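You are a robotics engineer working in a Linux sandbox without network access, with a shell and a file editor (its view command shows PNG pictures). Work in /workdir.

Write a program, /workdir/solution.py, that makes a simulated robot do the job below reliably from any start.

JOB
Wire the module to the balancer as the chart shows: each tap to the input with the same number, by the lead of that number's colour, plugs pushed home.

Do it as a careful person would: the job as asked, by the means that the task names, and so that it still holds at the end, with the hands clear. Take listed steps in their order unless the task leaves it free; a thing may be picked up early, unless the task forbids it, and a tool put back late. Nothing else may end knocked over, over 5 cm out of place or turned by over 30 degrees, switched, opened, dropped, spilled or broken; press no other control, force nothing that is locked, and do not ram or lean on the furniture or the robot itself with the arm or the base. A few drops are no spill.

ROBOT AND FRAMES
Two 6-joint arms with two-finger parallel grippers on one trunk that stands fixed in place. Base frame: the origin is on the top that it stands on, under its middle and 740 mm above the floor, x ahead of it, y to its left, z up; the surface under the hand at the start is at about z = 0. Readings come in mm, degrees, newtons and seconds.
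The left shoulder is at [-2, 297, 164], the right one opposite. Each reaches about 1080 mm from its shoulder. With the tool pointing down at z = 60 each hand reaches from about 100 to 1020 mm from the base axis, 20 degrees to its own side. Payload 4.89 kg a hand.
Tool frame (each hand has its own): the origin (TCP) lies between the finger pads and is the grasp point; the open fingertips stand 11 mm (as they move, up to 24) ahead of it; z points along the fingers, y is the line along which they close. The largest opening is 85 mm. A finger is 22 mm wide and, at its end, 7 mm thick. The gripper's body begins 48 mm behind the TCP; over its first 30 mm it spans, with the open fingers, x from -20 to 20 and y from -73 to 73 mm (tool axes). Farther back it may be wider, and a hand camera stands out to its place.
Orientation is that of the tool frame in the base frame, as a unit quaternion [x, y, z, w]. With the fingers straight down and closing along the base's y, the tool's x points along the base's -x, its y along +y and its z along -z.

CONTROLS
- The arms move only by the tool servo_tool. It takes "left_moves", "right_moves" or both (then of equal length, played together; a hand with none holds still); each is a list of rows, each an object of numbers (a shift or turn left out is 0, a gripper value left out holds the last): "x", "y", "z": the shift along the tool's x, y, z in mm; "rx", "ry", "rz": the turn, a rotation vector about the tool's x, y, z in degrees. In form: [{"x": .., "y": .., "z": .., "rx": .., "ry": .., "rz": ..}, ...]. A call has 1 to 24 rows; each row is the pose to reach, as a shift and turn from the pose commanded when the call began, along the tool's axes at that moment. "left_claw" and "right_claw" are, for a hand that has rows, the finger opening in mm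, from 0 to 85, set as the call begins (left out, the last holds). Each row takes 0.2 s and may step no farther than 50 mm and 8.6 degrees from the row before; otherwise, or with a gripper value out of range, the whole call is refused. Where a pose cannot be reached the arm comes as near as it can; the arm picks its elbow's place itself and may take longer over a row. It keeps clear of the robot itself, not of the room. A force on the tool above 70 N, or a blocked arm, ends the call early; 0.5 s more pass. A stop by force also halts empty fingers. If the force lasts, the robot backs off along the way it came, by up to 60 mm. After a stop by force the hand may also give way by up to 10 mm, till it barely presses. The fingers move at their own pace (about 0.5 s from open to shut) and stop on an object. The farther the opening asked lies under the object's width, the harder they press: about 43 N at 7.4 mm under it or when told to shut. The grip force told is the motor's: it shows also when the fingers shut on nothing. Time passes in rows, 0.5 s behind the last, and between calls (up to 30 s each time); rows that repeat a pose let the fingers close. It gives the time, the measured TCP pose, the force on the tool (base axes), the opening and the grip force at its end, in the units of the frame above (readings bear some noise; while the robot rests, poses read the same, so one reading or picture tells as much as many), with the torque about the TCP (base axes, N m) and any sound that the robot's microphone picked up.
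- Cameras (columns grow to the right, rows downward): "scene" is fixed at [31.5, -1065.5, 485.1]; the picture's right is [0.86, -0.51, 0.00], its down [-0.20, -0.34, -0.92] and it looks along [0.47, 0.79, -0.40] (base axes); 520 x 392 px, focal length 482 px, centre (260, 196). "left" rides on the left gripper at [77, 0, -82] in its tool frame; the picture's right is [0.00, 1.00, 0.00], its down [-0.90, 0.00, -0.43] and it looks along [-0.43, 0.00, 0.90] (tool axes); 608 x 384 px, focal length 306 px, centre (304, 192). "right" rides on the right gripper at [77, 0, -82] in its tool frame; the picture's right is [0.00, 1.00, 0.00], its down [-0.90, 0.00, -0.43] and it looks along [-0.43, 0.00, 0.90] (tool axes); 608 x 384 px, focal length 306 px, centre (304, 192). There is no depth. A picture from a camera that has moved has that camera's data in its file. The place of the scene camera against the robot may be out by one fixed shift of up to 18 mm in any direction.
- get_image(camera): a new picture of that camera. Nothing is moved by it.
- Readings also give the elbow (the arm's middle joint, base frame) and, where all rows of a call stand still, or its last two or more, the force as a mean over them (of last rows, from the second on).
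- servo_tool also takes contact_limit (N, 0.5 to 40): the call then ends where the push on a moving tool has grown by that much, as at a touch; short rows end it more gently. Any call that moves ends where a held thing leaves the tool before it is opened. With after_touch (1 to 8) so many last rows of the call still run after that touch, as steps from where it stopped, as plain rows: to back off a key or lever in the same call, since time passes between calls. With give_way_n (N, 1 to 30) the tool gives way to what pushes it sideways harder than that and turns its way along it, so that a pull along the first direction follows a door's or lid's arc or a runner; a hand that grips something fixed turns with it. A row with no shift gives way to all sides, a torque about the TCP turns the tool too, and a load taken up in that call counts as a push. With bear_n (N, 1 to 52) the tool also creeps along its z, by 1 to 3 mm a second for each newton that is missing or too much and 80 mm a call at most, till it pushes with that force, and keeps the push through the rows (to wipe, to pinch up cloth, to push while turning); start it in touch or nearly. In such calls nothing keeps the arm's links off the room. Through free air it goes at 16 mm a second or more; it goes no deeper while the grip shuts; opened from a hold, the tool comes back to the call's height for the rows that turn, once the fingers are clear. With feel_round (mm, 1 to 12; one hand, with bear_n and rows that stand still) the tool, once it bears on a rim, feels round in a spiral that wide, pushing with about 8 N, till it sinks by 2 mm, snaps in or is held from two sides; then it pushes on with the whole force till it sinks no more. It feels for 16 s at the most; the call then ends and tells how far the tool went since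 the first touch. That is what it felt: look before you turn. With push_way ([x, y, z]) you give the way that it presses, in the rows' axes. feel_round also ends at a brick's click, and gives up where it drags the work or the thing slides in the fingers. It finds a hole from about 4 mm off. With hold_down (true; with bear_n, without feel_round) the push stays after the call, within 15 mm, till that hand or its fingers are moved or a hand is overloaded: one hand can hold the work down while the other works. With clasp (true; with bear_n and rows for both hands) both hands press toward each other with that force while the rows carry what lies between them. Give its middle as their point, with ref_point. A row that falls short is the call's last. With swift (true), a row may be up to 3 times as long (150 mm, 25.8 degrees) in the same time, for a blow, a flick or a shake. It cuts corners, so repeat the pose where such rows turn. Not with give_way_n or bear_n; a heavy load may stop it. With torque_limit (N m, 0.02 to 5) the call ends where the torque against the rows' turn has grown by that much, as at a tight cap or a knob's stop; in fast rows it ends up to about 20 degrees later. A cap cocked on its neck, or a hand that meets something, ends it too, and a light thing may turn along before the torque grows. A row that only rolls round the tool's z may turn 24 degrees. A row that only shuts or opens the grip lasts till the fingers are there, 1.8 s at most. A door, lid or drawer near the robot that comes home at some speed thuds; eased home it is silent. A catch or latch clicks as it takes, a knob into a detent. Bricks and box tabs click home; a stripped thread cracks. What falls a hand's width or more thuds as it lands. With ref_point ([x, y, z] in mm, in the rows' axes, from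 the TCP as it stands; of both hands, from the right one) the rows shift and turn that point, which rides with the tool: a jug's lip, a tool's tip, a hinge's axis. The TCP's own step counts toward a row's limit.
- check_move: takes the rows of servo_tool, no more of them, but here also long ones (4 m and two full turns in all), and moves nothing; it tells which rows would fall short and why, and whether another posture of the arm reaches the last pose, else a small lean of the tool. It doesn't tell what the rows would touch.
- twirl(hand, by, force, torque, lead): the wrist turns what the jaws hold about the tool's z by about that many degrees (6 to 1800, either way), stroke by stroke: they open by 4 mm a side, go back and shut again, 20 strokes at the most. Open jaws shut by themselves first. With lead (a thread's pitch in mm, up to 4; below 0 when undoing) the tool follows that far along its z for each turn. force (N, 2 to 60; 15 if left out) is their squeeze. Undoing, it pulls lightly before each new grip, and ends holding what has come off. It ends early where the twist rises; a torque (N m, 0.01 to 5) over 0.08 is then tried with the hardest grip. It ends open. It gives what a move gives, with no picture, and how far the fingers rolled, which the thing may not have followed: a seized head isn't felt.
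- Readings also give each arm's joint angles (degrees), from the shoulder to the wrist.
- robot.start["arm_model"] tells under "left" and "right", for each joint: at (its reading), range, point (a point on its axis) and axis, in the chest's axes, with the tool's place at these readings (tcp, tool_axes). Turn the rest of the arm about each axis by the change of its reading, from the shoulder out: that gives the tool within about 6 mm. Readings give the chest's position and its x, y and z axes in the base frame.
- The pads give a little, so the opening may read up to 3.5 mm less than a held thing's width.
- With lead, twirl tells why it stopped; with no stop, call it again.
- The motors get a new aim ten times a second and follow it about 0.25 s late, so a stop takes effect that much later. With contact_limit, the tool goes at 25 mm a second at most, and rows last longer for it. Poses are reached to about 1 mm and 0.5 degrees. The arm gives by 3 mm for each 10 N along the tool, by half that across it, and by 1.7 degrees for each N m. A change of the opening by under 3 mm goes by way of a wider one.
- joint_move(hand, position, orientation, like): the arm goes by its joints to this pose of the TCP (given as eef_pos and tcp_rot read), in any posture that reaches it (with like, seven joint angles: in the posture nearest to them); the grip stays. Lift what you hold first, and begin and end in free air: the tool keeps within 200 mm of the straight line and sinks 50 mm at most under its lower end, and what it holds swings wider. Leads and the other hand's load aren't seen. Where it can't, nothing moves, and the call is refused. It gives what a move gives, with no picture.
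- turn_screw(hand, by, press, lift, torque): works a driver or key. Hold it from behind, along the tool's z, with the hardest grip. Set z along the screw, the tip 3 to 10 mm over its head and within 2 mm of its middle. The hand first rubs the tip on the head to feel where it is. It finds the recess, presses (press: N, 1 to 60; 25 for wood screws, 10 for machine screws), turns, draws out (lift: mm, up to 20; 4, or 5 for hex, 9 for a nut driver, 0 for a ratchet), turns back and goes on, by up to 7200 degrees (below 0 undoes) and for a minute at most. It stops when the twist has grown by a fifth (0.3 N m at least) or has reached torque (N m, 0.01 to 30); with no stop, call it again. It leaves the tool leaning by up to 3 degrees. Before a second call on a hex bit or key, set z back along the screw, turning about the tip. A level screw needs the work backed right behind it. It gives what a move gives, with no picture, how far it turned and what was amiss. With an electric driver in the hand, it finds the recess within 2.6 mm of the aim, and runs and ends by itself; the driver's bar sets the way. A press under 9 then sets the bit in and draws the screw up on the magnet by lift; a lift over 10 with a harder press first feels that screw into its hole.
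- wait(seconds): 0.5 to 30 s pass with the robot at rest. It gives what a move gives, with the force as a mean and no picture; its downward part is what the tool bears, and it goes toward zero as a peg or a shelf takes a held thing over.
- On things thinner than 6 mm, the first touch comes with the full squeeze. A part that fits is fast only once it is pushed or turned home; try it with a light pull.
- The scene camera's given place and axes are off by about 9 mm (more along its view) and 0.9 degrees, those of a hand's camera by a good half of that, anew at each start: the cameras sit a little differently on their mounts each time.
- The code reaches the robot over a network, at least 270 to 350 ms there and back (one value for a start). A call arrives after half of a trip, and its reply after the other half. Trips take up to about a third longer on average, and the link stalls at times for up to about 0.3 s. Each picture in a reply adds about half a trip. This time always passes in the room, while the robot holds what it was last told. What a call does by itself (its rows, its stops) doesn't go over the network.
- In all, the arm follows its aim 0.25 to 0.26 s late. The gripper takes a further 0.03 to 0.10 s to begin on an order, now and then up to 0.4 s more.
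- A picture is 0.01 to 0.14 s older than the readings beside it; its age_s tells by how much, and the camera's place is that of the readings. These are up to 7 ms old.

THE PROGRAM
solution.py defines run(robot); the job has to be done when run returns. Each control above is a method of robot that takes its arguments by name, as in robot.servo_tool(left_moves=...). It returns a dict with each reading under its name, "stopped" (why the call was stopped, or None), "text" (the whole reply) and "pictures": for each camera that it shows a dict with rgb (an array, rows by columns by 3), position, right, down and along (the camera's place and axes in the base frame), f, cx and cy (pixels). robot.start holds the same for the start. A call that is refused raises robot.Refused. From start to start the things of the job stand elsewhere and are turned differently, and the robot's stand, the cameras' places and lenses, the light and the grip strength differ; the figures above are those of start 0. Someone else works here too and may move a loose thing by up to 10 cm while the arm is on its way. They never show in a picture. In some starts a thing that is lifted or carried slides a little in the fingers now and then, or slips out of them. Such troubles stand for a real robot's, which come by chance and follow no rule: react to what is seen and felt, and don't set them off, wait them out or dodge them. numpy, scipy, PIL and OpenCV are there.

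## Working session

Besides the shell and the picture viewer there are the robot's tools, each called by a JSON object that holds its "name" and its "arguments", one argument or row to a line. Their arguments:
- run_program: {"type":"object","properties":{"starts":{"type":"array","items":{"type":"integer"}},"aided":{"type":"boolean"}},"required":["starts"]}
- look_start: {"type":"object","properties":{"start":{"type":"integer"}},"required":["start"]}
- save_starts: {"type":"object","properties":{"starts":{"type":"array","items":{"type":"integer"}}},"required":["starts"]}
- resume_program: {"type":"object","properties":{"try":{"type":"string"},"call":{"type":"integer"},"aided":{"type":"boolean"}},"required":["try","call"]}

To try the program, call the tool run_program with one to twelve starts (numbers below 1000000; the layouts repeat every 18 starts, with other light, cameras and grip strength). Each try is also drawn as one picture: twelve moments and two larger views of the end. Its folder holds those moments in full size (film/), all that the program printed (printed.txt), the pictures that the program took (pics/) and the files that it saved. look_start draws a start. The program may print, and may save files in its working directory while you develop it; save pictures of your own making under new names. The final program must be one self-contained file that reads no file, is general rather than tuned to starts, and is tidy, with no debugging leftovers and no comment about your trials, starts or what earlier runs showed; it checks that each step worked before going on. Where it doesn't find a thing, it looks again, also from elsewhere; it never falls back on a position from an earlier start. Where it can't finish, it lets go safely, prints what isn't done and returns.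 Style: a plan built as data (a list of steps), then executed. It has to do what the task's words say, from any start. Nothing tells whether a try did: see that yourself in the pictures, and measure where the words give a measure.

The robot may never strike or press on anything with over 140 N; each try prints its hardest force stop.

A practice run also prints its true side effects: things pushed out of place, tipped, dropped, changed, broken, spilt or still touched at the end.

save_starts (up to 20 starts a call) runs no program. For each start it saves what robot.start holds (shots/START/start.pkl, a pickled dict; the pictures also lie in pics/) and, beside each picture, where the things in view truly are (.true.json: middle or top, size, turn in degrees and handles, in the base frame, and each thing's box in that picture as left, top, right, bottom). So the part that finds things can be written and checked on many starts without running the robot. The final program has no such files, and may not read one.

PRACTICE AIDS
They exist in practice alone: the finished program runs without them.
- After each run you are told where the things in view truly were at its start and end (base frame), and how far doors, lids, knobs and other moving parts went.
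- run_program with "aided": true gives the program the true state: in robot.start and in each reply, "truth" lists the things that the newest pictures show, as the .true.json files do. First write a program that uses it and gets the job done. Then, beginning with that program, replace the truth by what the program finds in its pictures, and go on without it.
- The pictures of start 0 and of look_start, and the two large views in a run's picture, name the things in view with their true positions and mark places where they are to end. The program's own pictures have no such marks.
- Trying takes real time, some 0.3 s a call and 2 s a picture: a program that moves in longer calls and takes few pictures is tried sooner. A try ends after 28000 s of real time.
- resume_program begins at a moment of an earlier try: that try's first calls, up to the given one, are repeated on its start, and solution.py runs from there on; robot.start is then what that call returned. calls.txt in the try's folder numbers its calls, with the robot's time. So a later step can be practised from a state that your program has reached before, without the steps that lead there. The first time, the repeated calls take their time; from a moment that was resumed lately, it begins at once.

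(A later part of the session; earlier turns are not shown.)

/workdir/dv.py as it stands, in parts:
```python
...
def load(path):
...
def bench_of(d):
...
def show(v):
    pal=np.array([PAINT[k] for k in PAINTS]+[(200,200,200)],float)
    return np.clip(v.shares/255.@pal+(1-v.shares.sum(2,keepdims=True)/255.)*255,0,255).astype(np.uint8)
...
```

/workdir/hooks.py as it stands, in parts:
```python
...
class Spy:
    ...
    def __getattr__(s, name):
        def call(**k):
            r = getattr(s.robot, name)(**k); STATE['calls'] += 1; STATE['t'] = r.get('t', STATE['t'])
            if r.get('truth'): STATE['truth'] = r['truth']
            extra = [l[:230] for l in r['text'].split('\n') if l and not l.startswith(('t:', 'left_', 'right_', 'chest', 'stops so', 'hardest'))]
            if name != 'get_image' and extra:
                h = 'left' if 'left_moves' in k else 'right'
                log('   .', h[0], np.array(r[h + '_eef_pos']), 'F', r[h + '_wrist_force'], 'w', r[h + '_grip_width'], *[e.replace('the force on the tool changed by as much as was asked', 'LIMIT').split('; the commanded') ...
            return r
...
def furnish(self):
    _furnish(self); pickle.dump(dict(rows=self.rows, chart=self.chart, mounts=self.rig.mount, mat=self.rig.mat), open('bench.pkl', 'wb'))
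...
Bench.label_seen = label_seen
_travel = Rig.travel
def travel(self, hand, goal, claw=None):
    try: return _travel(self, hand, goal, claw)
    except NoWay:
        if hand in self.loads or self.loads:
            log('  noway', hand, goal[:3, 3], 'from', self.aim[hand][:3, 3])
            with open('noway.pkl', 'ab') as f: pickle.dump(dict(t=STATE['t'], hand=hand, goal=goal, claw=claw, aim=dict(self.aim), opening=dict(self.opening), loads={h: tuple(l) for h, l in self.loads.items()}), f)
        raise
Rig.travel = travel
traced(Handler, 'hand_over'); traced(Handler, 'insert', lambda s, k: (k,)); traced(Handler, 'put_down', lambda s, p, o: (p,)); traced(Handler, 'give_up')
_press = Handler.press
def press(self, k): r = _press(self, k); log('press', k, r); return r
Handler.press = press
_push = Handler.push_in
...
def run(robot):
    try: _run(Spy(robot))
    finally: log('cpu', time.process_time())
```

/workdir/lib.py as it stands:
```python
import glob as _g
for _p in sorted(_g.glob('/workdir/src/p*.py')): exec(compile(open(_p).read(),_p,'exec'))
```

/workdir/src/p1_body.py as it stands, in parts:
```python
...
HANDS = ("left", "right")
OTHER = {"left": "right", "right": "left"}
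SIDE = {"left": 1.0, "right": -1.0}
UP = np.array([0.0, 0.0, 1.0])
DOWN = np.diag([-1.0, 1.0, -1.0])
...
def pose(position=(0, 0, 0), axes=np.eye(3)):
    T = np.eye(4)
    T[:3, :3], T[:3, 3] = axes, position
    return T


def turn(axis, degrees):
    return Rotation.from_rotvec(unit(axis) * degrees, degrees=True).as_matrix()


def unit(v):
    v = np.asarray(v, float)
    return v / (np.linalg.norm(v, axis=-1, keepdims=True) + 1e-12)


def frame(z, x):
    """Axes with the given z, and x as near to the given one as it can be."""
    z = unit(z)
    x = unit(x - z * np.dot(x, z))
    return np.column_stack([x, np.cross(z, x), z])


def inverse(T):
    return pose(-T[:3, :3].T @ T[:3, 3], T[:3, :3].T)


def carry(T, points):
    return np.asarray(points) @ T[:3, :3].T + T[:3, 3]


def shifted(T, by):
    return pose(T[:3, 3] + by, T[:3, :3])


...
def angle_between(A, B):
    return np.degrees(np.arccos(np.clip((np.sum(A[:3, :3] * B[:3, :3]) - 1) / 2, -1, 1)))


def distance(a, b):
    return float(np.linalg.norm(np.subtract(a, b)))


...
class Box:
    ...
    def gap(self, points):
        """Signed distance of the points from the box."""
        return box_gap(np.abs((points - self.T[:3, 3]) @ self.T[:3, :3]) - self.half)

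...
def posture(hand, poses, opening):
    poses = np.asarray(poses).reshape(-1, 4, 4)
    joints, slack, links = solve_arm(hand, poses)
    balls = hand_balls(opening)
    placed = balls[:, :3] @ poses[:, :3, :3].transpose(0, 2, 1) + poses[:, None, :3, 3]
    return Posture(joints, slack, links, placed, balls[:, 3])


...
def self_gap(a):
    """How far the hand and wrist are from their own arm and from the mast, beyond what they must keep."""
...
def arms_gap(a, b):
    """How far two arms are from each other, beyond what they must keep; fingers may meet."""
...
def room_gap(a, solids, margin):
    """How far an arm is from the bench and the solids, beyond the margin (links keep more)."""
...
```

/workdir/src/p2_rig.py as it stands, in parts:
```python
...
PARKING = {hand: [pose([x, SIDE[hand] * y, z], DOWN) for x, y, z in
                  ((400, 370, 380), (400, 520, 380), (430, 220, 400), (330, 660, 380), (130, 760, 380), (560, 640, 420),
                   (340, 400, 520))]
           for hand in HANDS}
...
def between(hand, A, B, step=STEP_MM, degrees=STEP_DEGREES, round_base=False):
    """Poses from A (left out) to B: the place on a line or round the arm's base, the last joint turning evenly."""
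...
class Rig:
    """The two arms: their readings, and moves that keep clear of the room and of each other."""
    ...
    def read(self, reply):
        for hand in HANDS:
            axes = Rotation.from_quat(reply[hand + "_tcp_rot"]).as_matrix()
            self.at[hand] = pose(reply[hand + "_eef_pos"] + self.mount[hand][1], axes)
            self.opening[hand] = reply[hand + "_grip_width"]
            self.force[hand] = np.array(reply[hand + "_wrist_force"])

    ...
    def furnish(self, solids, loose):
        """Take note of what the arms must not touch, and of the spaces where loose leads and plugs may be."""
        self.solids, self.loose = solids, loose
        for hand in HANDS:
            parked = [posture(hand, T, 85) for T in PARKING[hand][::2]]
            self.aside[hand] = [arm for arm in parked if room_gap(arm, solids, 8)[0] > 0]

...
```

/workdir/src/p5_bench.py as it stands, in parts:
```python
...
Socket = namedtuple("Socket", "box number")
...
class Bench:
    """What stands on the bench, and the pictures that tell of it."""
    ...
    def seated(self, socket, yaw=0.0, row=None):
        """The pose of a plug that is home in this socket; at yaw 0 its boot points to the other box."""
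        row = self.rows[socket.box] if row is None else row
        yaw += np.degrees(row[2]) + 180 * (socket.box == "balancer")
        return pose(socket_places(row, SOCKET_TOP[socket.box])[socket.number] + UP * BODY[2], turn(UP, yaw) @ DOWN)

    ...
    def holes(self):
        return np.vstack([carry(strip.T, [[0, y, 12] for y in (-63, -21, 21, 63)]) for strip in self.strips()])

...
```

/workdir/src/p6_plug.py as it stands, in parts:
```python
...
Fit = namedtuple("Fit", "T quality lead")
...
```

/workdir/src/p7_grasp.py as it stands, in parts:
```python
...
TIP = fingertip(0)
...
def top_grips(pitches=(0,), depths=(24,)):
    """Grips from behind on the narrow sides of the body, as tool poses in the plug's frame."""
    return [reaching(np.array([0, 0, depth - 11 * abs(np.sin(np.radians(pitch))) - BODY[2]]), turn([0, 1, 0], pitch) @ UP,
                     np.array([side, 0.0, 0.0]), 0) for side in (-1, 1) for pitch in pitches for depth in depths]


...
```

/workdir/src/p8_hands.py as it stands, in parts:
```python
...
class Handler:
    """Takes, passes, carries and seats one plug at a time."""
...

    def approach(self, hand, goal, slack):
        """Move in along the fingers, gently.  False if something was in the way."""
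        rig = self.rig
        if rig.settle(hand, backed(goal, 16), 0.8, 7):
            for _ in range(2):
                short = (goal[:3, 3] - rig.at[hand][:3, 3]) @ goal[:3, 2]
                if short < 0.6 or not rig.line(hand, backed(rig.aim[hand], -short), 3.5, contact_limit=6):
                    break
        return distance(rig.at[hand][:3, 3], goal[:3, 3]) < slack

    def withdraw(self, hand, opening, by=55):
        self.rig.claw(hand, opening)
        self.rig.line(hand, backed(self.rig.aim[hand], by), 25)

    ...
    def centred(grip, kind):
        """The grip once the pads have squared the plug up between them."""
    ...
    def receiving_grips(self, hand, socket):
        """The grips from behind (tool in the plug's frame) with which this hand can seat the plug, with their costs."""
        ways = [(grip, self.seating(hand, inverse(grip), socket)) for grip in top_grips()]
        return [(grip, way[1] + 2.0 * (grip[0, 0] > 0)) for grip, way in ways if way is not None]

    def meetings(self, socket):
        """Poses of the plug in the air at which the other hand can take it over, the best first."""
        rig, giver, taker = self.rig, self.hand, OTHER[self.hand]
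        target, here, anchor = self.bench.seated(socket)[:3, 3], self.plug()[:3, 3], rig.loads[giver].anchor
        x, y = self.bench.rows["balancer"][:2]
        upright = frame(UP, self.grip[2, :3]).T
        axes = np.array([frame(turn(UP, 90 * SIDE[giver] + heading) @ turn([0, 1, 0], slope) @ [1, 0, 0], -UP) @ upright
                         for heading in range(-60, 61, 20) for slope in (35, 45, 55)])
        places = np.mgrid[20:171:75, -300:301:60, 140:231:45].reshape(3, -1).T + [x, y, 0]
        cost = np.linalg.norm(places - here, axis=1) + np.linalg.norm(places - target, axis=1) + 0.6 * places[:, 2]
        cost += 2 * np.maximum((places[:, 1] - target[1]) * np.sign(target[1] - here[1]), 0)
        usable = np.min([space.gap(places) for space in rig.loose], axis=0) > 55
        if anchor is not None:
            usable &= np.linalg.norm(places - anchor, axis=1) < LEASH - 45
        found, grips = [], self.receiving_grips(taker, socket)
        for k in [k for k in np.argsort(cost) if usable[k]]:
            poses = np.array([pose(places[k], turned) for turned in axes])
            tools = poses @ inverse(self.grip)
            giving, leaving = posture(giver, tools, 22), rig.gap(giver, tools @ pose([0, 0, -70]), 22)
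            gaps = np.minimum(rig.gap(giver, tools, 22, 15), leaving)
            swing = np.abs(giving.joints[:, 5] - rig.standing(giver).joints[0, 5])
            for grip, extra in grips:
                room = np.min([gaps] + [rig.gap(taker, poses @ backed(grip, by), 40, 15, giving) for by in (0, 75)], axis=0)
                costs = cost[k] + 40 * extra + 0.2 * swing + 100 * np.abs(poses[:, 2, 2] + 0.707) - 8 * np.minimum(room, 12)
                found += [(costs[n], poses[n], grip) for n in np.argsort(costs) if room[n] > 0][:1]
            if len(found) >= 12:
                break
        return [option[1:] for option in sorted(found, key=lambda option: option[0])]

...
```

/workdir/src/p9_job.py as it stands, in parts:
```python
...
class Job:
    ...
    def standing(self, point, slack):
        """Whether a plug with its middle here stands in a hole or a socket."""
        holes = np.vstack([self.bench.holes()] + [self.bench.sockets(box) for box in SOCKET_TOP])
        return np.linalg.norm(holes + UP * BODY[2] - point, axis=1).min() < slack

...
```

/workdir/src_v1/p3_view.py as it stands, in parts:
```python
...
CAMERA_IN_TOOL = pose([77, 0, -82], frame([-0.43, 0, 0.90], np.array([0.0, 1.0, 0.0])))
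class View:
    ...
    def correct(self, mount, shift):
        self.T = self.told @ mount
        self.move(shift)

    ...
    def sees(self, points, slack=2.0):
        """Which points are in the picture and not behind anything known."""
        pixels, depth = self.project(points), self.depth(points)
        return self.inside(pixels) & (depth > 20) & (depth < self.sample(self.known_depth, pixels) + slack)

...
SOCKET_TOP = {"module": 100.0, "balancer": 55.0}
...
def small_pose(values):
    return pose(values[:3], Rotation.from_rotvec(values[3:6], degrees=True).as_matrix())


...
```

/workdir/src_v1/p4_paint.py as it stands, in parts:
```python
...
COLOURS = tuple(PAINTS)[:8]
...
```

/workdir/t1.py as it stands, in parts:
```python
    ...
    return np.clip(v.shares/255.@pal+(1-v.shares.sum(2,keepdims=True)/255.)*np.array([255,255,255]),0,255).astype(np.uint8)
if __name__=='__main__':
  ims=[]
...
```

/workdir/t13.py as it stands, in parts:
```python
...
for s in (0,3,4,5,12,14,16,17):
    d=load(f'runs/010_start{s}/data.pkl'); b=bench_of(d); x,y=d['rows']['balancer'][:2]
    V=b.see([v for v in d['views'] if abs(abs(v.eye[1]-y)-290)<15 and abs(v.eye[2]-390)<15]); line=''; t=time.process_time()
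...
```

```bash
cd /workdir && cat > fake.py <<'E'
"""offline harness: real planning code, stubbed vision, kinematic fake robot.  python3 fake.py SEED.."""
import sys, pickle, time, os, glob, lib
from lib import *
import dv
np.set_printoptions(precision=0, suppress=True, linewidth=200)
FITS = pickle.load(open('/workdir/fits.pkl', 'rb'))
if not os.path.exists('/workdir/layouts.pkl'):
    L = {}
    for s in sorted({o['s'] for o in FITS}):
        d = dv.load(f'runs/010_start{s}/data.pkl'); b = dv.bench_of(d); L[s] = dict(rows=b.rows, chart=b.chart)
    pickle.dump(L, open('/workdir/layouts.pkl', 'wb'))
LAY = pickle.load(open('/workdir/layouts.pkl', 'rb'))
VERB = '-v' in sys.argv; sys.argv = [a for a in sys.argv if a != '-v']
class World:
    class Refused(Exception): pass
    def __init__(w, seed):
        r = w.r = np.random.default_rng(seed); s = sorted(LAY)[seed % 8]; L = LAY[s]; old = L['rows']['balancer']
        d = np.zeros(3) if seed < 8 else np.array([r.choice([225, 275]) - old[0], r.uniform(-200, 200) - old[1], 0])
        w.rows = {k: v + d for k, v in L['rows'].items()}; w.chart = shifted(L['chart'], d); w.plugs = []; w.t = 0; w.notes = []
        xb, yc = w.rows['balancer'][:2]
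        for k, c in enumerate(COLOURS):
            P = [dict(colour=c, T=shifted(o['T'], d), pts=o['pts'] + d, own=o['own']) for o in FITS if o['s'] == s and o['key'][0] == c][:2]
            while len(P) < 2:
                x = xb + (210 if P and P[0]['T'][0, 3] < xb + 100 else -30)
                P.append(dict(colour=c)); w.lay(P[-1], np.array([x + (50 if x > xb else -40), yc + (1 if k < 4 else -1) * r.uniform(230, 330), 0]))
            for p in P: p.update(hand=None, socket=None)
            P[0]['mate'], P[1]['mate'] = P[1], P[0]; w.plugs += P
        w.at = {'left': pose([560, 20, 360], DOWN), 'right': pose([451, -435, 356], DOWN)}; w.cmd = dict(w.at); w.width = {h: 85. for h in HANDS}; w.start = w.reply()
    def lay(w, p, place, yaw=None):
        r = w.r; yaw = r.uniform(0, 360) if yaw is None else yaw
        p['T'] = T = pose(place * [1, 1, 0] + UP * 7, turn(UP, yaw) @ turn([1, 0, 0], r.choice([90, -90])))
        p['pts'] = np.array([carry(T, [x, y, 8 + z]) for x in range(10, 60, 2) for y in (-1, 1) for z in (-1, 1)]); p['own'] = np.ones(len(p['pts']), bool)
    def note(w, *a):
        w.notes.append(a[0]); print(f'{w.t:.0f}', *a)
    def reply(w, text='', stopped=None):
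        d = dict(text=text, stopped=stopped, t=w.t)
        for h in HANDS: d.update({h + '_tcp_rot': Rotation.from_matrix(w.at[h][:3, :3]).as_quat(), h + '_eef_pos': w.at[h][:3, 3].copy(), h + '_grip_width': w.width[h], h + '_wrist_force': [0, 0, 0]})
        return d
    def claw(w, h, to):
        held = [p for p in w.plugs if p['hand'] == h]
        if to > 0:
            for p in held:
                p['hand'] = None
                if p['socket'] is None:
                    if p['T'][2, 3] > 30 and p['kind'] != 'lead': w.note('DROP', p['colour'], p['T'][:3, 3])
                    w.lay(p, p['T'][:3, 3], np.degrees(np.arctan2(p['T'][1, 0], p['T'][0, 0])))
            w.width[h] = to; return
        if held: return
        w.width[h] = 0
        if w.want is not None:
            p, kind = w.want; w.want = None
            if w.r.random() < w.miss: return
            p.update(hand=h, kind=kind, socket=None, grip=Handler.centred(inverse(w.at[h]) @ p['T'], kind)); w.width[h] = dict(top=12.8, pin=3.9, body=13, lead=3)[kind]
    want, miss = None, 0.04
    def servo_tool(w, contact_limit=None, swift=False, **k):
        text, stopped = '', None; start = dict(w.cmd); w.t += 0.9
        hands = [h for h in HANDS if h + '_moves' in k]; assert len(hands) == 1; h = hands[0]; rows = k[h + '_moves']; assert 1 <= len(rows) <= 24
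        if h + '_claw' in k: w.claw(h, k[h + '_claw'])
        last = start[h]; P = []
        for row in rows:
            T = start[h] @ small_pose(np.array(list(row.values())))
            if distance(T[:3, 3], last[:3, 3]) > (150 if swift else 50) or angle_between(T, last) > (25.8 if swift else 8.6): w.note('REFUSED'); raise w.Refused('step')
            P.append(T); last = T
        own = posture(h, P, w.width[h]); other = posture(OTHER[h], w.at[OTHER[h]], w.width[OTHER[h]])
        ag, sg, rg = arms_gap(own, other), self_gap(own), room_gap(own, JOB.rig.solids, 0)
        for n, T in enumerate(P):
            if ag[n] < -8 or sg[n] < -8 or own.slack[n] < -20:
                w.note('SHORT', h, T[:3, 3], ag[n].round(), sg[n].round(), own.slack[n].round(), STACK[-3:]); text += f'{h} hand out of reach\n'; break
            if rg[n] < -4: w.note('COLLIDE', h, T[:3, 3], rg[n].round(), STACK[-3:])
            w.t += max(0.2, distance(T[:3, 3], w.at[h][:3, 3]) / 25 if contact_limit else 0)
            for p in w.plugs:
                if p['hand'] == h:
                    p['T'] = T @ p['grip']; m = p['mate']; far = distance(p['T'][:3, 3], m['T'][:3, 3])
                    for key in [Socket(b, n) for b in SOCKET_TOP for n in range(8)]:
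                        e = p['T'][:3, 3] - JOB.bench.seated(key)[:3, 3]
                        if np.hypot(*e[:2]) < 2 and e[2] < 0 and T[2, 3] < w.at[h][2, 3]:
                            T = shifted(T, -UP * e[2]); p['T'] = T @ p['grip']; p['socket'] = key; text += 'heard: snap\n'; stopped = 'limit'
                    if far > 345 and m['socket'] is None and m['T'][2, 2] > -0.9:
                        w.lay(m, p['T'][:3, 3] + unit(m['T'][:3, 3] - p['T'][:3, 3]) * 345)
                    elif far > 375: w.note('TAUT', p['colour'], round(far), STACK[-3:])
                elif p['socket'] and w.width[h] == 0:
                    e = carry(T, UP * TIP) - carry(p['T'], -UP * 16)
                    if np.hypot(*e[:2]) < 5 and e[2] < 0: T = shifted(T, -UP * e[2]); stopped = 'limit'
            w.at[h] = T
            if stopped: break
        w.cmd[h] = w.at[h]
        return w.reply(text, stopped)
class FakeView(View):
    def __init__(v, hand, rig):
        v.hand, v.f, v.middle = hand, 306, np.array([304, 192.]); v.rgb = BLANK[..., :3]; v.shares = BLANK; v.known_depth = FAR; v.told = rig.at[hand] @ CAMERA_IN_TOOL; v.correct(np.eye(4), np.zeros(3))
BLANK, FAR = np.zeros((384, 608, 10), np.uint8), np.full((384, 608), np.inf, np.float32)
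def look(b, hand, T=None):
    if T is not None: b.rig.travel(hand, T)
    W.t += 0.6; W.pics += 1; return FakeView(hand, b.rig)
World.pics = 0; Bench.look = look
lib.find_row = lambda views, name: W.rows[name].copy()
lib.calibrate = lambda views, rows: ({h: (np.eye(4), np.zeros(3)) for h in HANDS}, rows, 0.1)
FakeView.mat = np.ones(3); lib.paint_table = lambda m: 1
def read_chart(b): b.chart = W.chart; b.furnish(); return list(COLOURS)
Bench.read_chart = read_chart
Bench.row_seen = lambda b, v, box: W.rows[box].copy(); Bench.label_seen = lambda b, v: W.rows['module'].copy()
def seen(views, c): return [p for p in W.plugs if p['colour'] == c and any(v.sees(p['T'][:3, 3]) for v in views)]
Bench.spots = lambda b, views, c, least=1: [(p['T'][:3, 3] + 1.5, 0.5) for p in seen(views, c)]
Bench.standing_spots = lambda b, views, c: [h for h in b.holes() + UP * 16 for p in seen(views, c) if distance(h, p['T'][:3, 3]) < 4]
def nearest(c, point): return min((p for p in W.plugs if p['colour'] == c), key=lambda p: distance(p['T'][:3, 3], point))
lib.fit_plug = lambda views, c, point, things, holes: Fit(nearest(c, point)['T'], 0.8, 0.1)
def fit_held(views, c, tool, grip, kind):
    p = nearest(c, tool[:3, 3]); return inverse(tool) @ p['T'], 0.7
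lib.fit_held = fit_held
lib.clutter = lambda views, T, c, reach: (nearest(c, T[:3, 3])['pts'], nearest(c, T[:3, 3])['own'])
STACK = []
def traced(cls, name, show=None):
    f = getattr(cls, name)
    def g(self, *a):
        STACK.append(name)
        if VERB and show: print(f'{W.t:.0f}', name, *show(self, *a))
        if name == 'take': W.target = nearest(a[2], a[1][:3, 3]); W.kinds.append(a[0].kind)
        if name == 'shut': W.want = (W.target, a[1])
        t = time.process_time()
        try: return f(self, *a)
        finally: STACK.pop(); CPU[name] = CPU.get(name, 0) + time.process_time() - t
    setattr(cls, name, g)
for n in ('shut', 'receive', 'inspect', 'push_in', 'press', 'approach', 'withdraw', 'meetings'): traced(Handler, n)
for n in ('park', 'travel', 'loosen'): traced(Rig, n)
traced(Job, 'choose'); traced(Job, 'study'); traced(Job, 'connect', lambda s, l: ('====', l.colour))
traced(Handler, 'take', lambda s, g, T, c, a: (g.kind, g.hand, round(g.merit, 1), T[:3, 3], a)); traced(Handler, 'hand_over', lambda *a: ()); traced(Handler, 'insert', lambda s, k: (k,)); traced(Handler, 'put_down', lambda s, p, o: (p,)); traced(Handler, 'give_up', lambda *a: ()); traced(Handler, 'tow', lambda *a: ())
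_init = Job.__init__
def init(j, robot):
    global JOB
    JOB = j; _init(j, robot)
Job.__init__ = init
if __name__ == '__main__':
  from collections import Counter
  for seed in map(int, sys.argv[1:]):
    W = World(seed); W.kinds = []; CPU = {}; t = time.process_time(); print('--- seed', seed, W.rows['balancer'][:2])
    run(W)
    ok = sum(p['socket'] is not None and COLOURS[p['socket'].number] == p['colour'] for p in W.plugs)
    print(f'seed {seed}: ok {ok} t {W.t:.0f} pics {W.pics} cpu {time.process_time() - t:.0f}', dict(Counter(W.kinds)), dict(Counter(W.notes)), {k: round(v) for k, v in CPU.items() if v > 4})
E
timeout 500 python3 fake.py -v 0 2>&1 | tail -80 | cut -c1-200
```

```text
1169 put_down [ 136. -355.    3.]
wire lead 7: the left hand finds no clear way
1169 give_up
1174 DROP blue [ 446. -439.   50.]
1176 connect ==== blue
1192 take pin right 1.2 [ 285. -587.    6.] None
1203 hand_over
1224 insert Socket(box='balancer', number=6)
1256 connect ==== blue
1274 take pin right 3.1 [ 446. -439.    7.] [ 276. -276.   71.]
1286 hand_over
1308 insert Socket(box='module', number=6)
1332 connect ==== white
1348 take body right -8.0 [ 540. -501.    7.] None
1358 put_down [ 572. -451.    3.]
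1371 connect ==== white
1383 take pin right 2.5 [ 572. -451.    7.] None
1393 hand_over
1416 insert Socket(box='module', number=7)
1437 connect ==== white
1454 take lead left -7.6 [ 237. -435.    7.] [ 443. -265.  116.]
wire lead 8: the left hand finds no clear way
1458 connect ==== white
1471 take lead left -8.8 [ 237. -435.    7.] [ 443. -265.  116.]
1488 put_down [ 148. -355.    3.]
1488 put_down [ 196. -347.    3.]
wire lead 8: there is no way to lay the plug down
1507 connect ==== white
1540 take pin left -1.3 [ 196. -347.    7.] [ 443. -265.  116.]
1554 hand_over
1554 put_down [356. -19.   3.]
wire lead 8: the plug could not be handed over
1596 connect ==== white
1619 take pin left 2.5 [356. -19.   7.] [ 443. -265.  116.]
1633 hand_over
1659 insert Socket(box='balancer', number=7)
1794 connect ==== green
wire lead 6: its plug cannot be taken where it lies
1809 connect ==== green
wire lead 6: its plug cannot be taken where it lies
1826 connect ==== green
wire lead 6: its plug cannot be taken where it lies
1843 connect ==== green
wire lead 6: its plug cannot be taken where it lies
1860 connect ==== green
wire lead 6: its plug cannot be taken where it lies
1876 connect ==== green
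wire lead 6: its plug cannot be taken where it lies
1893 connect ==== green
wire lead 6: its plug cannot be taken where it lies
2020 connect ==== green
wire lead 6: its plug cannot be taken where it lies
2035 connect ==== green
wire lead 6: its plug cannot be taken where it lies
2052 connect ==== green
wire lead 6: its plug cannot be taken where it lies
2069 connect ==== green
wire lead 6: its plug cannot be taken where it lies
2086 connect ==== green
wire lead 6: its plug cannot be taken where it lies
2103 connect ==== green
wire lead 6: its plug cannot be taken where it lies
2120 connect ==== green
wire lead 6: its plug cannot be taken where it lies
2247 connect ==== green
wire lead 6: its plug cannot be taken where it lies
2262 connect ==== green
wire lead 6: its plug cannot be taken where it lies
2279 connect ==== green
wire lead 6: its plug cannot be taken where it lies
2296 connect ==== green
wire lead 6: its plug cannot be taken where it lies
2313 connect ==== green
wire lead 6: its plug cannot be taken where it lies
2329 connect ==== green
wire lead 6: its plug cannot be taken where it lies
2346 connect ==== green
wire lead 6: its plug cannot be taken where it lies
Not done: green lead to the module, green lead to the balancer
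seed 0: ok 14 t 2473 pics 337 cpu 84 {'top': 4, 'pin': 16, 'lead': 6, 'body': 1} {'DROP': 1} {'travel': 30, 'park': 7, 'study': 34, 'choose': 15, 'take': 5, 'inspect': 4, 'insert': 8, 'connect': 81, '
```

```bash
cd /workdir && timeout 500 python3 fake.py -v 0 > v/f0.txt 2>&1; head -75 v/f0.txt | cut -c1-150; cat > t20.py <<'E'
from dv import *
import fake
W=fake.World(0)
print(W.rows)
for p in W.plugs: print(p['colour'],p['T'][:3,3],p['T'][:3,2])
E
python3 t20.py
```

```text
--- seed 0 [ 276. -199.]
41 connect ==== orange
54 take top left -2.9 [261.  60.  41.] None
66 insert Socket(box='module', number=3)
102 connect ==== orange
116 take pin left 0.5 [527.  42.   8.] [ 450. -142.  116.]
126 hand_over
147 insert Socket(box='balancer', number=3)
182 connect ==== red
194 take top left 4.7 [261.  18.  40.] None
208 insert Socket(box='module', number=2)
238 connect ==== red
253 take lead left -7.3 [537.  31.  19.] [ 452. -111.  116.]
263 put_down [404.  69.   3.]
284 connect ==== red
297 take pin left 2.6 [404.  69.   7.] [ 452. -111.  116.]
wire lead 3: the fingers shut to 0 mm
310 connect ==== red
325 take lead left -5.8 [404.  69.   7.] [ 452. -111.  116.]
336 put_down [404. 129.   3.]
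350 connect ==== red
363 take pin left 2.8 [404. 129.   7.] [ 452. -111.  116.]
wire lead 3: the fingers shut to 0 mm
373 connect ==== red
385 take lead left -5.6 [404. 129.   7.] [ 452. -111.  116.]
397 put_down [344. 125.   3.]
411 connect ==== red
424 take pin left 3.0 [344. 125.   7.] [ 452. -111.  116.]
434 hand_over
453 insert Socket(box='balancer', number=2)
476 connect ==== brown
488 take pin left 3.3 [293. 279.   6.] None
501 hand_over
526 insert Socket(box='module', number=1)
549 connect ==== brown
564 take pin left 1.1 [538. 180.  10.] [454. -80. 116.]
wire lead 2: the fingers shut to 0 mm
574 connect ==== brown
586 take pin left 1.1 [538. 180.  10.] [454. -80. 116.]
596 hand_over
616 insert Socket(box='balancer', number=1)
646 connect ==== black
659 take top left 4.3 [504. 104.  40.] None
669 insert Socket(box='module', number=0)
696 connect ==== black
715 take pin right 2.3 [223. 111.   6.] [456. -49. 116.]
727 hand_over
748 insert Socket(box='balancer', number=0)
772 connect ==== yellow
784 take top right 4.1 [ 480. -458.   41.] None
796 insert Socket(box='balancer', number=4)
832 connect ==== yellow
848 take pin right -0.1 [ 208. -474.    7.] [ 276. -214.   71.]
857 hand_over
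879 insert Socket(box='module', number=4)
909 connect ==== green
921 take lead left -9.1 [ 206. -492.    7.] None
939 put_down [ 136. -355.    3.]
939 put_down [ 136. -355.    3.]
wire lead 6: there is no way to lay the plug down
939 give_up
943 connect ==== green
960 take pin right 3.2 [ 393. -355.    7.] None
970 hand_over
993 insert Socket(box='balancer', number=5)
998 put_down [344.  33.   3.]
wire lead 6: the left hand finds no clear way
1033 connect ==== green
wire lead 6: its plug cannot be taken where it lies
1048 connect ==== green
wire lead 6: its plug cannot be taken where it lies
1065 connect ==== green
wire lead 6: its plug cannot be taken where it lies
1082 connect ==== green
wire lead 6: its plug cannot be taken where it lies
{'module': array([ 449., -157.,   -0.]), 'balancer': array([ 276., -199.,    0.])}
black [223. 111.   6.] [-1.  1.  0.]
black [504. 104.  40.] [-0.  0. -1.]
brown [538. 180.  10.] [ 0.  1. -0.]
brown [293. 279.   6.] [-1.  1.  0.]
red [537.  31.  19.] [-0. -1. -1.]
red [261.  18.  40.] [ 0.  0. -1.]
orange [527.  42.   8.] [1. 1. 0.]
orange [261.  60.  41.] [ 0.  0. -1.]
yellow [ 208. -474.    7.] [-0. -1.  0.]
yellow [ 480. -458.   41.] [-0.  0. -1.]
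green [ 393. -355.    7.] [ 1. -0.  0.]
green [ 206. -492.    7.] [1. 0. 0.]
blue [ 285. -587.    6.] [ 1. -0.  0.]
blue [ 596. -624.    6.] [1. 0. 0.]
white [ 540. -501.    7.] [-1. -0.  0.]
white [ 206. -430.    7.] [-1. -0.  0.]
```

```bash
cd /workdir && python3 - <<'E'
s=open('fake.py').read()
s=s.replace("_init = Job.__init__","""_travel = Rig.travel
def parts(rig, hand, P, opening, other):
    own = posture(hand, P, opening); return np.array([room_gap(own, rig.solids, 8), self_gap(own), arms_gap(own, other), own.slack])
def travel(rig, hand, goal, claw=None):
    try: return _travel(rig, hand, goal, claw)
    except NoWay:
        if rig.loads and STACK[-1:] != ['inspect'] and (VERB or 0):
            o = rig.standing(OTHER[hand]); op = rig.opening[hand]; L = rig.loads.get(hand)
            P = [rig.aim[hand]] + between(hand, rig.aim[hand], goal, 20, 10); G = parts(rig, hand, P, op, o)
            print('   noway', hand, STACK[-2:], 'from', rig.aim[hand][:3, 3], rig.aim[hand][:3, 2] * 10, 'to', goal[:3, 3], goal[:3, 2] * 10, 'other', rig.aim[OTHER[hand]][:3, 3], 'gaps start', G[:, 0], 'goal', G[:, -1], 'min', G.min(1), 'leash', L and L.anchor is not None and (round(distance(L.anchor, goal[:3, 3])), round(L.leash)))
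        raise
Rig.travel = travel
_init = Job.__init__""")
open('fake.py','w').write(s)
E
timeout 500 python3 fake.py -v 0 > v/f0.txt 2>&1; grep -B1 -A1 noway v/f0.txt | cut -c1-260 | head -60
```

```text
993 insert Socket(box='balancer', number=5)
   noway left ['connect', 'insert'] from [ 371. -428.  151.] [ 0. -7. -7.] to [ 276. -245.  153.] [ -0.  -0. -10.] other [ 400. -370.  380.] gaps start [ 72. 153.  32. 520.] goal [ 66. 160.  29. 540.] min [ 63. 153.  29. 520.] leash False
998 put_down [344.  33.   3.]
--
1165 insert Socket(box='balancer', number=6)
   noway left ['connect', 'insert'] from [ 439. -430.  151.] [ 5. -5. -7.] to [ 276. -276.  153.] [  0.   0. -10.] other [ 400. -370.  380.] gaps start [ 78. 134.  26. 527.] goal [ 66. 149.  23. 570.] min [ 64. 134.  23. 527.] leash False
1169 put_down [ 136. -355.    3.]
--
1554 put_down [356. -19.   3.]
   noway left ['connect', 'put_down'] from [ 182. -355.  103.] [-3. -3. -9.] to [382. -17.  98.] [  2.   0. -10.] other [ 430. -220.  400.] gaps start [ 48. 138.  18. 503.] goal [ 14. 159. 115. 354.] min [ 12. 138.  18. 354.] leash (256, 335)
   noway left ['connect', 'put_down'] from [ 205. -378.  119.] [-3. -4. -9.] to [379. -31.  98.] [  2.  -1. -10.] other [ 430. -220.  400.] gaps start [ 53. 140.  35. 499.] goal [ 16. 166. 126. 342.] min [ 16. 140.  35. 342.] leash (244, 335)
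wire lead 8: the plug could not be handed over
```

```bash
cd /workdir && cat > t21.py <<'E'
from dv import *
import fake
W=fake.W=fake.World(0)
rig=Rig(W); b=Bench(rig); b.rows=W.rows; b.chart=W.chart; b.furnish()
tool=shifted(b.seated(Socket('balancer',5))@top_grips()[0],UP*66)
for g in top_grips():
  tool=shifted(b.seated(Socket('balancer',5))@g,UP*66)
  o=posture('left',[tool,shifted(tool,UP*80),shifted(tool,UP*160)],13)
  print(tool[:3,3],tool[:3,0],o.joints[0])
  for T in PARKING['right']: print(T[:3,3], rig.gap('right',T,85), arms_gap(posture('right',T,85),o))
E
python3 t21.py
```

```text
[ 276. -245.  153.] [-1. -0.  0.] [ 61.  31.  79. 110.  90.  61.]
[ 400. -370.  380.] [120.] [29. 40. -8.]
[ 400. -520.  380.] [114.] [-9.  8. 28.]
[ 430. -220.  400.] [142.] [ 27. -14. -35.]
[ 330. -660.  380.] [120.] [ -9. -26. -33.]
[ 130. -760.  380.] [130.] [-11. -46. -73.]
[ 560. -640.  420.] [112.] [-13.  -7.  -2.]
[ 340. -400.  520.] [91.] [16. 45. 28.]
[ 276. -245.  153.] [1. 0. 0.] [  61.   31.   79.  110.   90. -119.]
[ 400. -370.  380.] [120.] [55. 40. -8.]
[ 400. -520.  380.] [114.] [26. 44. 64.]
[ 430. -220.  400.] [142.] [ 27. -14. -35.]
[ 330. -660.  380.] [120.] [11.  4. -6.]
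[ 130. -760.  380.] [130.] [-11. -46. -73.]
[ 560. -640.  420.] [112.] [15. 13. -1.]
[ 340. -400.  520.] [91.] [42. 50. 28.]
```

```bash
cd /workdir && cat > t22.py <<'E'
from dv import *
r=np.random.default_rng(0)
P=np.array([pose([r.uniform(130,600),r.uniform(-650,100),r.uniform(20,220)],turn([*r.normal(size=2),0],abs(r.normal())*20)@turn(UP,r.uniform(-180,180))@DOWN) for _ in range(1500)])
o=posture('left',P,20); ok=(o.slack>0)&(self_gap(o)>0); P=P[ok]; o=posture('left',P,20); print(len(P))
C=[]
for a in range(-150,61,15):
  for rad in (215,260,340,440,560):
    for z in (300,380,480,580):
      T=pose([60+rad*np.cos(np.radians(a)),-420+rad*np.sin(np.radians(a)),z],turn(UP,a)@DOWN); p=posture('right',T,85)
      if p.slack[0]>10 and self_gap(p)[0]>10: C.append((a,rad,z,T,arms_gap(p,o),p.joints[0]))
G=np.array([c[4] for c in C]); best=np.full(len(P),-999.)
old=np.max([arms_gap(posture('right',T,85),o) for T in PARKING['right']],axis=0)
print('old',[(old>k).mean() for k in (0,20,50)],'all',[(G.max(0)>k).mean() for k in (0,20,50)])
for n in range(6):
    k=np.argmax(np.clip(np.maximum(G,best),-10,60).mean(1)); best=np.maximum(best,G[k]); print(C[k][:3],C[k][3][:3,3],C[k][5],[(best>k).mean().round(3) for k in (0,20,50)])
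print('limited')
G=np.where(np.array([c[0]>=-60 for c in C])[:,None],G,-999); best=np.full(len(P),-999.)
for n in range(4):
    k=np.argmax(np.clip(np.maximum(G,best),-10,60).mean(1)); best=np.maximum(best,G[k]); print(C[k][:3],C[k][3][:3,3],C[k][5],[(best>k).mean().round(3) for k in (0,20,50)])
E
python3 t22.py
```

```text
981
old [np.float64(0.9317023445463812), np.float64(0.9031600407747197), np.float64(0.8277268093781855)] all [np.float64(0.9541284403669725), np.float64(0.9357798165137615), np.float64(0.8980632008154944)]
(-150, 560, 580) [-424.97 -700.    580.  ] [-163.84   20.81   27.49   48.31   90.    -13.84] [np.float64(0.953), np.float64(0.934), np.float64(0.897)]
(30, 340, 580) [ 354.45 -250.    580.  ] [  6.79 -12.86  64.43  51.57  90.   -23.21] [np.float64(0.954), np.float64(0.936), np.float64(0.898)]
(-150, 560, 300) [-424.97 -700.    300.  ] [-163.84    7.32   89.06   96.38   90.    -13.84] [np.float64(0.954), np.float64(0.936), np.float64(0.898)]
(-150, 560, 300) [-424.97 -700.    300.  ] [-163.84    7.32   89.06   96.38   90.    -13.84] [np.float64(0.954), np.float64(0.936), np.float64(0.898)]
(-150, 560, 300) [-424.97 -700.    300.  ] [-163.84    7.32   89.06   96.38   90.    -13.84] [np.float64(0.954), np.float64(0.936), np.float64(0.898)]
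(-150, 560, 300) [-424.97 -700.    300.  ] [-163.84    7.32   89.06   96.38   90.    -13.84] [np.float64(0.954), np.float64(0.936), np.float64(0.898)]
limited
(60, 260, 580) [ 190.   -194.83  580.  ] [ 28.98 -22.83  70.04  47.21  90.   -31.02] [np.float64(0.95), np.float64(0.931), np.float64(0.881)]
(60, 440, 580) [280.   -38.95 580.  ] [ 42.27   0.52  53.01  53.53  90.   -17.73] [np.float64(0.952), np.float64(0.932), np.float64(0.89)]
(-60, 560, 580) [ 340.   -904.97  580.  ] [-73.84  20.81  27.49  48.31  90.   -13.84] [np.float64(0.953), np.float64(0.933), np.float64(0.891)]
(60, 340, 580) [ 230.   -125.55  580.  ] [ 36.79 -12.86  64.43  51.57  90.   -23.21] [np.float64(0.953), np.float64(0.934), np.float64(0.892)]
```

```bash
cd /workdir && python3 - <<'E'
s=open('src/p2_rig.py').read()
s=s.replace("""                  ((400, 370, 380), (400, 520, 380), (430, 220, 400), (330, 660, 380), (130, 760, 380), (560, 640, 420),
                   (340, 400, 520))]""","""                  ((400, 370, 380), (400, 520, 380), (430, 220, 400), (370, 380, 580), (330, 660, 560), (200, 200, 580),
                   (130, 760, 480))]""")
s=s.replace("for T in PARKING[hand][::2]]","for T in PARKING[hand][3:6]]")
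open('src/p2_rig.py','w').write(s)
s=open('fake.py').read()
s=s.replace("""        try: return f(self, *a)
        finally""","""        try: return f(self, *a)
        except Trouble as e:
            if name in ('hand_over', 'put_down', 'insert', 'tow', 'press'): pickle.dump((JOB, a), open(f'/workdir/v/fail_{SEED}_{W.t:.0f}_{name}.pkl', 'wb'))
            raise
        finally""")
s=s.replace("for seed in map(int, sys.argv[1:]):\n","for seed in map(int, sys.argv[1:]):\n    SEED = seed\n")
s=s.replace("def __init__(v, hand, rig):","def __getstate__(v): return {}\n    def __init__(v, hand, rig):")
open('fake.py','w').write(s)
E
(timeout 550 python3 fake.py 0 2 4 6 > v/fa.txt 2>&1 &  timeout 550 python3 fake.py 1 3 5 7 > v/fb.txt 2>&1; wait); cat v/fa.txt v/fb.txt | uniq -c | cut -c1-250
```

```text
      1 --- seed 0 [ 276. -199.]
      2 wire lead 3: the fingers shut to 0 mm
      1 wire lead 2: the fingers shut to 0 mm
      1 wire lead 6: there is no way to lay the plug down
      1 All eight leads are wired.
      1 seed 0: ok 16 t 1651 pics 198 cpu 37 {'top': 4, 'pin': 15, 'lead': 5, 'body': 1} {} {'travel': 10, 'study': 11, 'choose': 9, 'insert': 6, 'connect': 35}
      1 --- seed 2 [275. 200.]
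      1 All eight leads are wired.
      1 seed 2: ok 16 t 1473 pics 167 cpu 34 {'top': 3, 'pin': 13, 'lead': 2, 'body': 1} {} {'travel': 12, 'study': 10, 'choose': 7, 'inspect': 7, 'insert': 9, 'connect': 33}
      1 --- seed 4 [274. 200.]
      1 wire lead 4: there is no way to lay the plug down
      1 137 SHORT right [216. 429.  45.] -9.0 70.0 300.0 ['give_up']
      1 All eight leads are wired.
      1 seed 4: ok 16 t 1597 pics 180 cpu 38 {'top': 3, 'lead': 4, 'pin': 13, 'body': 1} {'SHORT': 1} {'travel': 11, 'study': 11, 'choose': 10, 'inspect': 5, 'insert': 7, 'connect': 37}
      1 --- seed 6 [ 276. -100.]
      1 wire lead 4: the plug could not be handed over
      1 All eight leads are wired.
      1 seed 6: ok 16 t 1487 pics 177 cpu 33 {'pin': 13, 'lead': 2, 'top': 4, 'body': 2} {} {'travel': 6, 'study': 9, 'choose': 7, 'meetings': 8, 'hand_over': 9, 'connect': 31}
      1 --- seed 1 [275.  -0.]
      1 All eight leads are wired.
      1 seed 1: ok 16 t 1490 pics 174 cpu 51 {'top': 3, 'pin': 13, 'body': 1, 'lead': 3} {} {'travel': 29, 'park': 15, 'study': 32, 'choose': 6, 'connect': 50}
      1 --- seed 3 [225.  50.]
      1 wire lead 7: the fingers shut to 0 mm
      1 wire lead 8: its plug cannot be taken where it lies
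      1 All eight leads are wired.
      1 seed 3: ok 16 t 1415 pics 170 cpu 40 {'top': 5, 'pin': 11, 'lead': 2, 'body': 1} {} {'travel': 17, 'park': 7, 'study': 20, 'choose': 7, 'insert': 5, 'connect': 39}
      1 --- seed 5 [276.  -1.]
      1 wire lead 1: the plug could not be handed over
      1 wire lead 5: the fingers shut to 0 mm
      1 All eight leads are wired.
      1 seed 5: ok 16 t 1520 pics 177 cpu 45 {'top': 5, 'pin': 13, 'lead': 3} {} {'travel': 11, 'study': 13, 'choose': 7, 'insert': 4, 'connect': 43, 'meetings': 14, 'hand_over': 15}
      1 --- seed 7 [225. -50.]
      1 wire lead 2: the fingers shut to 0 mm
      1 wire lead 8: its plug cannot be taken where it lies
      1 All eight leads are wired.
      1 seed 7: ok 16 t 1624 pics 192 cpu 39 {'top': 3, 'pin': 14, 'body': 3, 'lead': 3} {} {'travel': 12, 'study': 15, 'choose': 9, 'insert': 4, 'connect': 37}
```

```bash
cd /workdir && ls v/fail*; cat > t23.py <<'E'
import fake,sys,__main__
from fake import *
__main__.World=World; __main__.FakeView=FakeView
job,a=pickle.load(open(sys.argv[1],'rb')); fake.W=job.rig.robot; fake.JOB=job; fake.CPU={}; h=job.handler; rig=job.rig; b=job.bench
giver,taker=h.hand,OTHER[h.hand]
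print(giver,a,'plug in tool\n',h.grip.round(2)*[10,10,10,1],rig.loads, b.rows)
grips=h.receiving_grips(taker,a[0]); print([(g[0,0],c) for g,c in grips])
upright = frame(UP, h.grip[2, :3]).T
x,y=b.rows['balancer'][:2]
for place in ([x+95,y+180*SIDE[giver],185],[x+95,y,230]):
 for heading in range(-60,61,30):
  for slope in (35,55):
    P=pose(place,frame(turn(UP, 90 * SIDE[giver] + heading) @ turn([0, 1, 0], slope) @ [1, 0, 0], -UP) @ upright); tool=P@inverse(h.grip)
    g=posture(giver,tool,22)
    print(heading,slope,'giver',parts(rig,giver,tool,22,rig.aside[taker][0]).ravel(),g.joints[0,4:],[(parts(rig,taker,P@gr,40,g).ravel(),posture(taker,P@gr,40).joints[0,4:]) for gr,_ in grips])
E
python3 t23.py v/fail_6_*hand_over.pkl | cut -c1-200 | sed 's/array//g'
```

```text
v/fail_0_941_put_down.pkl
v/fail_4_134_put_down.pkl
v/fail_5_514_hand_over.pkl
v/fail_6_137_hand_over.pkl
left (Socket(box='module', number=3),) plug in tool
 [[  0.   2. -10.  30.]
 [-10.   0.   0.   0.]
 [  0.  10.   2.  13.]
 [  0.   0.   0.   1.]] {'left': Load(clearance=np.float64(25.0), anchor=([276., -84.,  71.]), leash=335.0)} {'module': ([ 438., -134.,    0.]), 'balancer': ([ 276., -100.,   -0.])}
[(np.float64(-0.9999999999989999), np.float64(0.0)), (np.float64(0.9999999999989999), np.float64(2.0))]
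-60 35 giver [ 98. 167. 361. 341.] [74. 47.] [(([ 94., 124.,  -2., 256.]), ([109., 107.])), (([ 94., 114.,  -2., 256.]), ([109., -73.]))]
-60 55 giver [ 91. 165. 373. 375.] [64. 35.] [(([ 97., 154.,  -2., 305.]), ([101., 110.])), (([ 97., 146.,  -2., 305.]), ([101., -70.]))]
-30 35 giver [107. 166. 360. 280.] [70. 74.] [(([ 82., 151.,  -2., 217.]), ([71., 79.])), (([ 82., 151.,  -2., 217.]), ([  71., -101.]))]
-30 55 giver [100. 164. 384. 283.] [53. 59.] [(([ 91., 177.,  -2., 282.]), ([79., 76.])), (([ 91., 177.,  -2., 282.]), ([  79., -104.]))]
0 35 giver [115. 166. 361. 222.] [ 70. 106.] [(([ 66., 169.,  -2., 265.]), ([42., 42.])), (([ 66., 169.,  -2., 265.]), ([  42., -138.]))]
0 55 giver [107. 129. 372. 186.] [49. 94.] [(([ 85., 175.,  -2., 311.]), ([61., 40.])), (([ 85., 175.,  -2., 311.]), ([  61., -140.]))]
30 35 giver [117. 147. 341. 186.] [ 77. 142.] [(([ 62., 168.,  -2., 217.]), ([ 36., -10.])), (([ 62., 168.,  -2.,  19.]), ([ 36., 170.]))]
30 55 giver [107.  65. 347.  79.] [ 60. 138.] [(([ 84., 173.,  -2., 376.]), ([55.,  2.])), (([ 84., 173.,  -2., -55.]), ([  55., -178.]))]
60 35 giver [109. 147. 305. -72.] [  90. -179.] [(([ 71., 170.,  -2., 330.]), ([ 47., -46.])), (([ 71., 170.,  -2., 330.]), ([ 47., 134.]))]
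60 55 giver [101.  71. 301. -71.] [  91. -179.] [(([ 88., 171.,  -2., 453.]), ([ 60., -30.])), (([ 88., 175.,  -2., 225.]), ([ 60., 150.]))]
-60 35 giver [ 98. 176. 253. 460.] [71. 64.] [(([104.,  58.,  -2.,  63.]), ([87., 91.])), (([104.,  58.,  -2.,  63.]), ([ 87., -89.]))]
-60 55 giver [ 88. 173. 256. 415.] [56. 52.] [(([110., 133.,  -2., 148.]), ([89., 91.])), (([110., 133.,  -2., 148.]), ([ 89., -89.]))]
-30 35 giver [ 98. 178. 256. 398.] [69. 95.] [(([102.,  53.,  -2.,  60.]), ([45., 49.])), (([102.,  53.,  -2.,  60.]), ([  45., -131.]))]
-30 55 giver [ 88. 171. 253. 351.] [49. 86.] [(([108., 136.,  -2., 146.]), ([65., 52.])), (([108., 136.,  -2., 146.]), ([  65., -128.]))]
0 35 giver [ 99. 180. 240. 348.] [ 73. 129.] [(([100., 141.,  -2., 170.]), ([35., -5.])), (([100., 141.,  -2., -29.]), ([ 35., 175.]))]
0 55 giver [ 89. 173. 237. 294.] [ 55. 127.] [(([105., 164.,  -2., 196.]), ([55., 11.])), (([105., 164.,  -2.,  34.]), ([  55., -169.]))]
30 35 giver [103. 176. 211.  80.] [ 84. 164.] [(([ 98., 165.,  -2., 279.]), ([ 45., -42.])), (([ 98., 165.,  -2., 279.]), ([ 45., 138.]))]
30 55 giver [ 92. 176. 208.  74.] [ 77. 165.] [(([104., 164.,  -2., 271.]), ([ 58., -23.])), (([104., 164.,  -2., 148.]), ([ 58., 157.]))]
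60 35 giver [109. 163. 184. 111.] [  97. -161.] [(([ 97., 152.,  -2., 379.]), ([ 59., -62.])), (([ 97., 164.,  -2., 379.]), ([ 59., 118.]))]
60 55 giver [ 97. 148. 169. 103.] [ 105. -162.] [(([103., 151.,  -2., 344.]), ([ 67., -49.])), (([103., 165.,  -2., 344.]), ([ 67., 131.]))]
```

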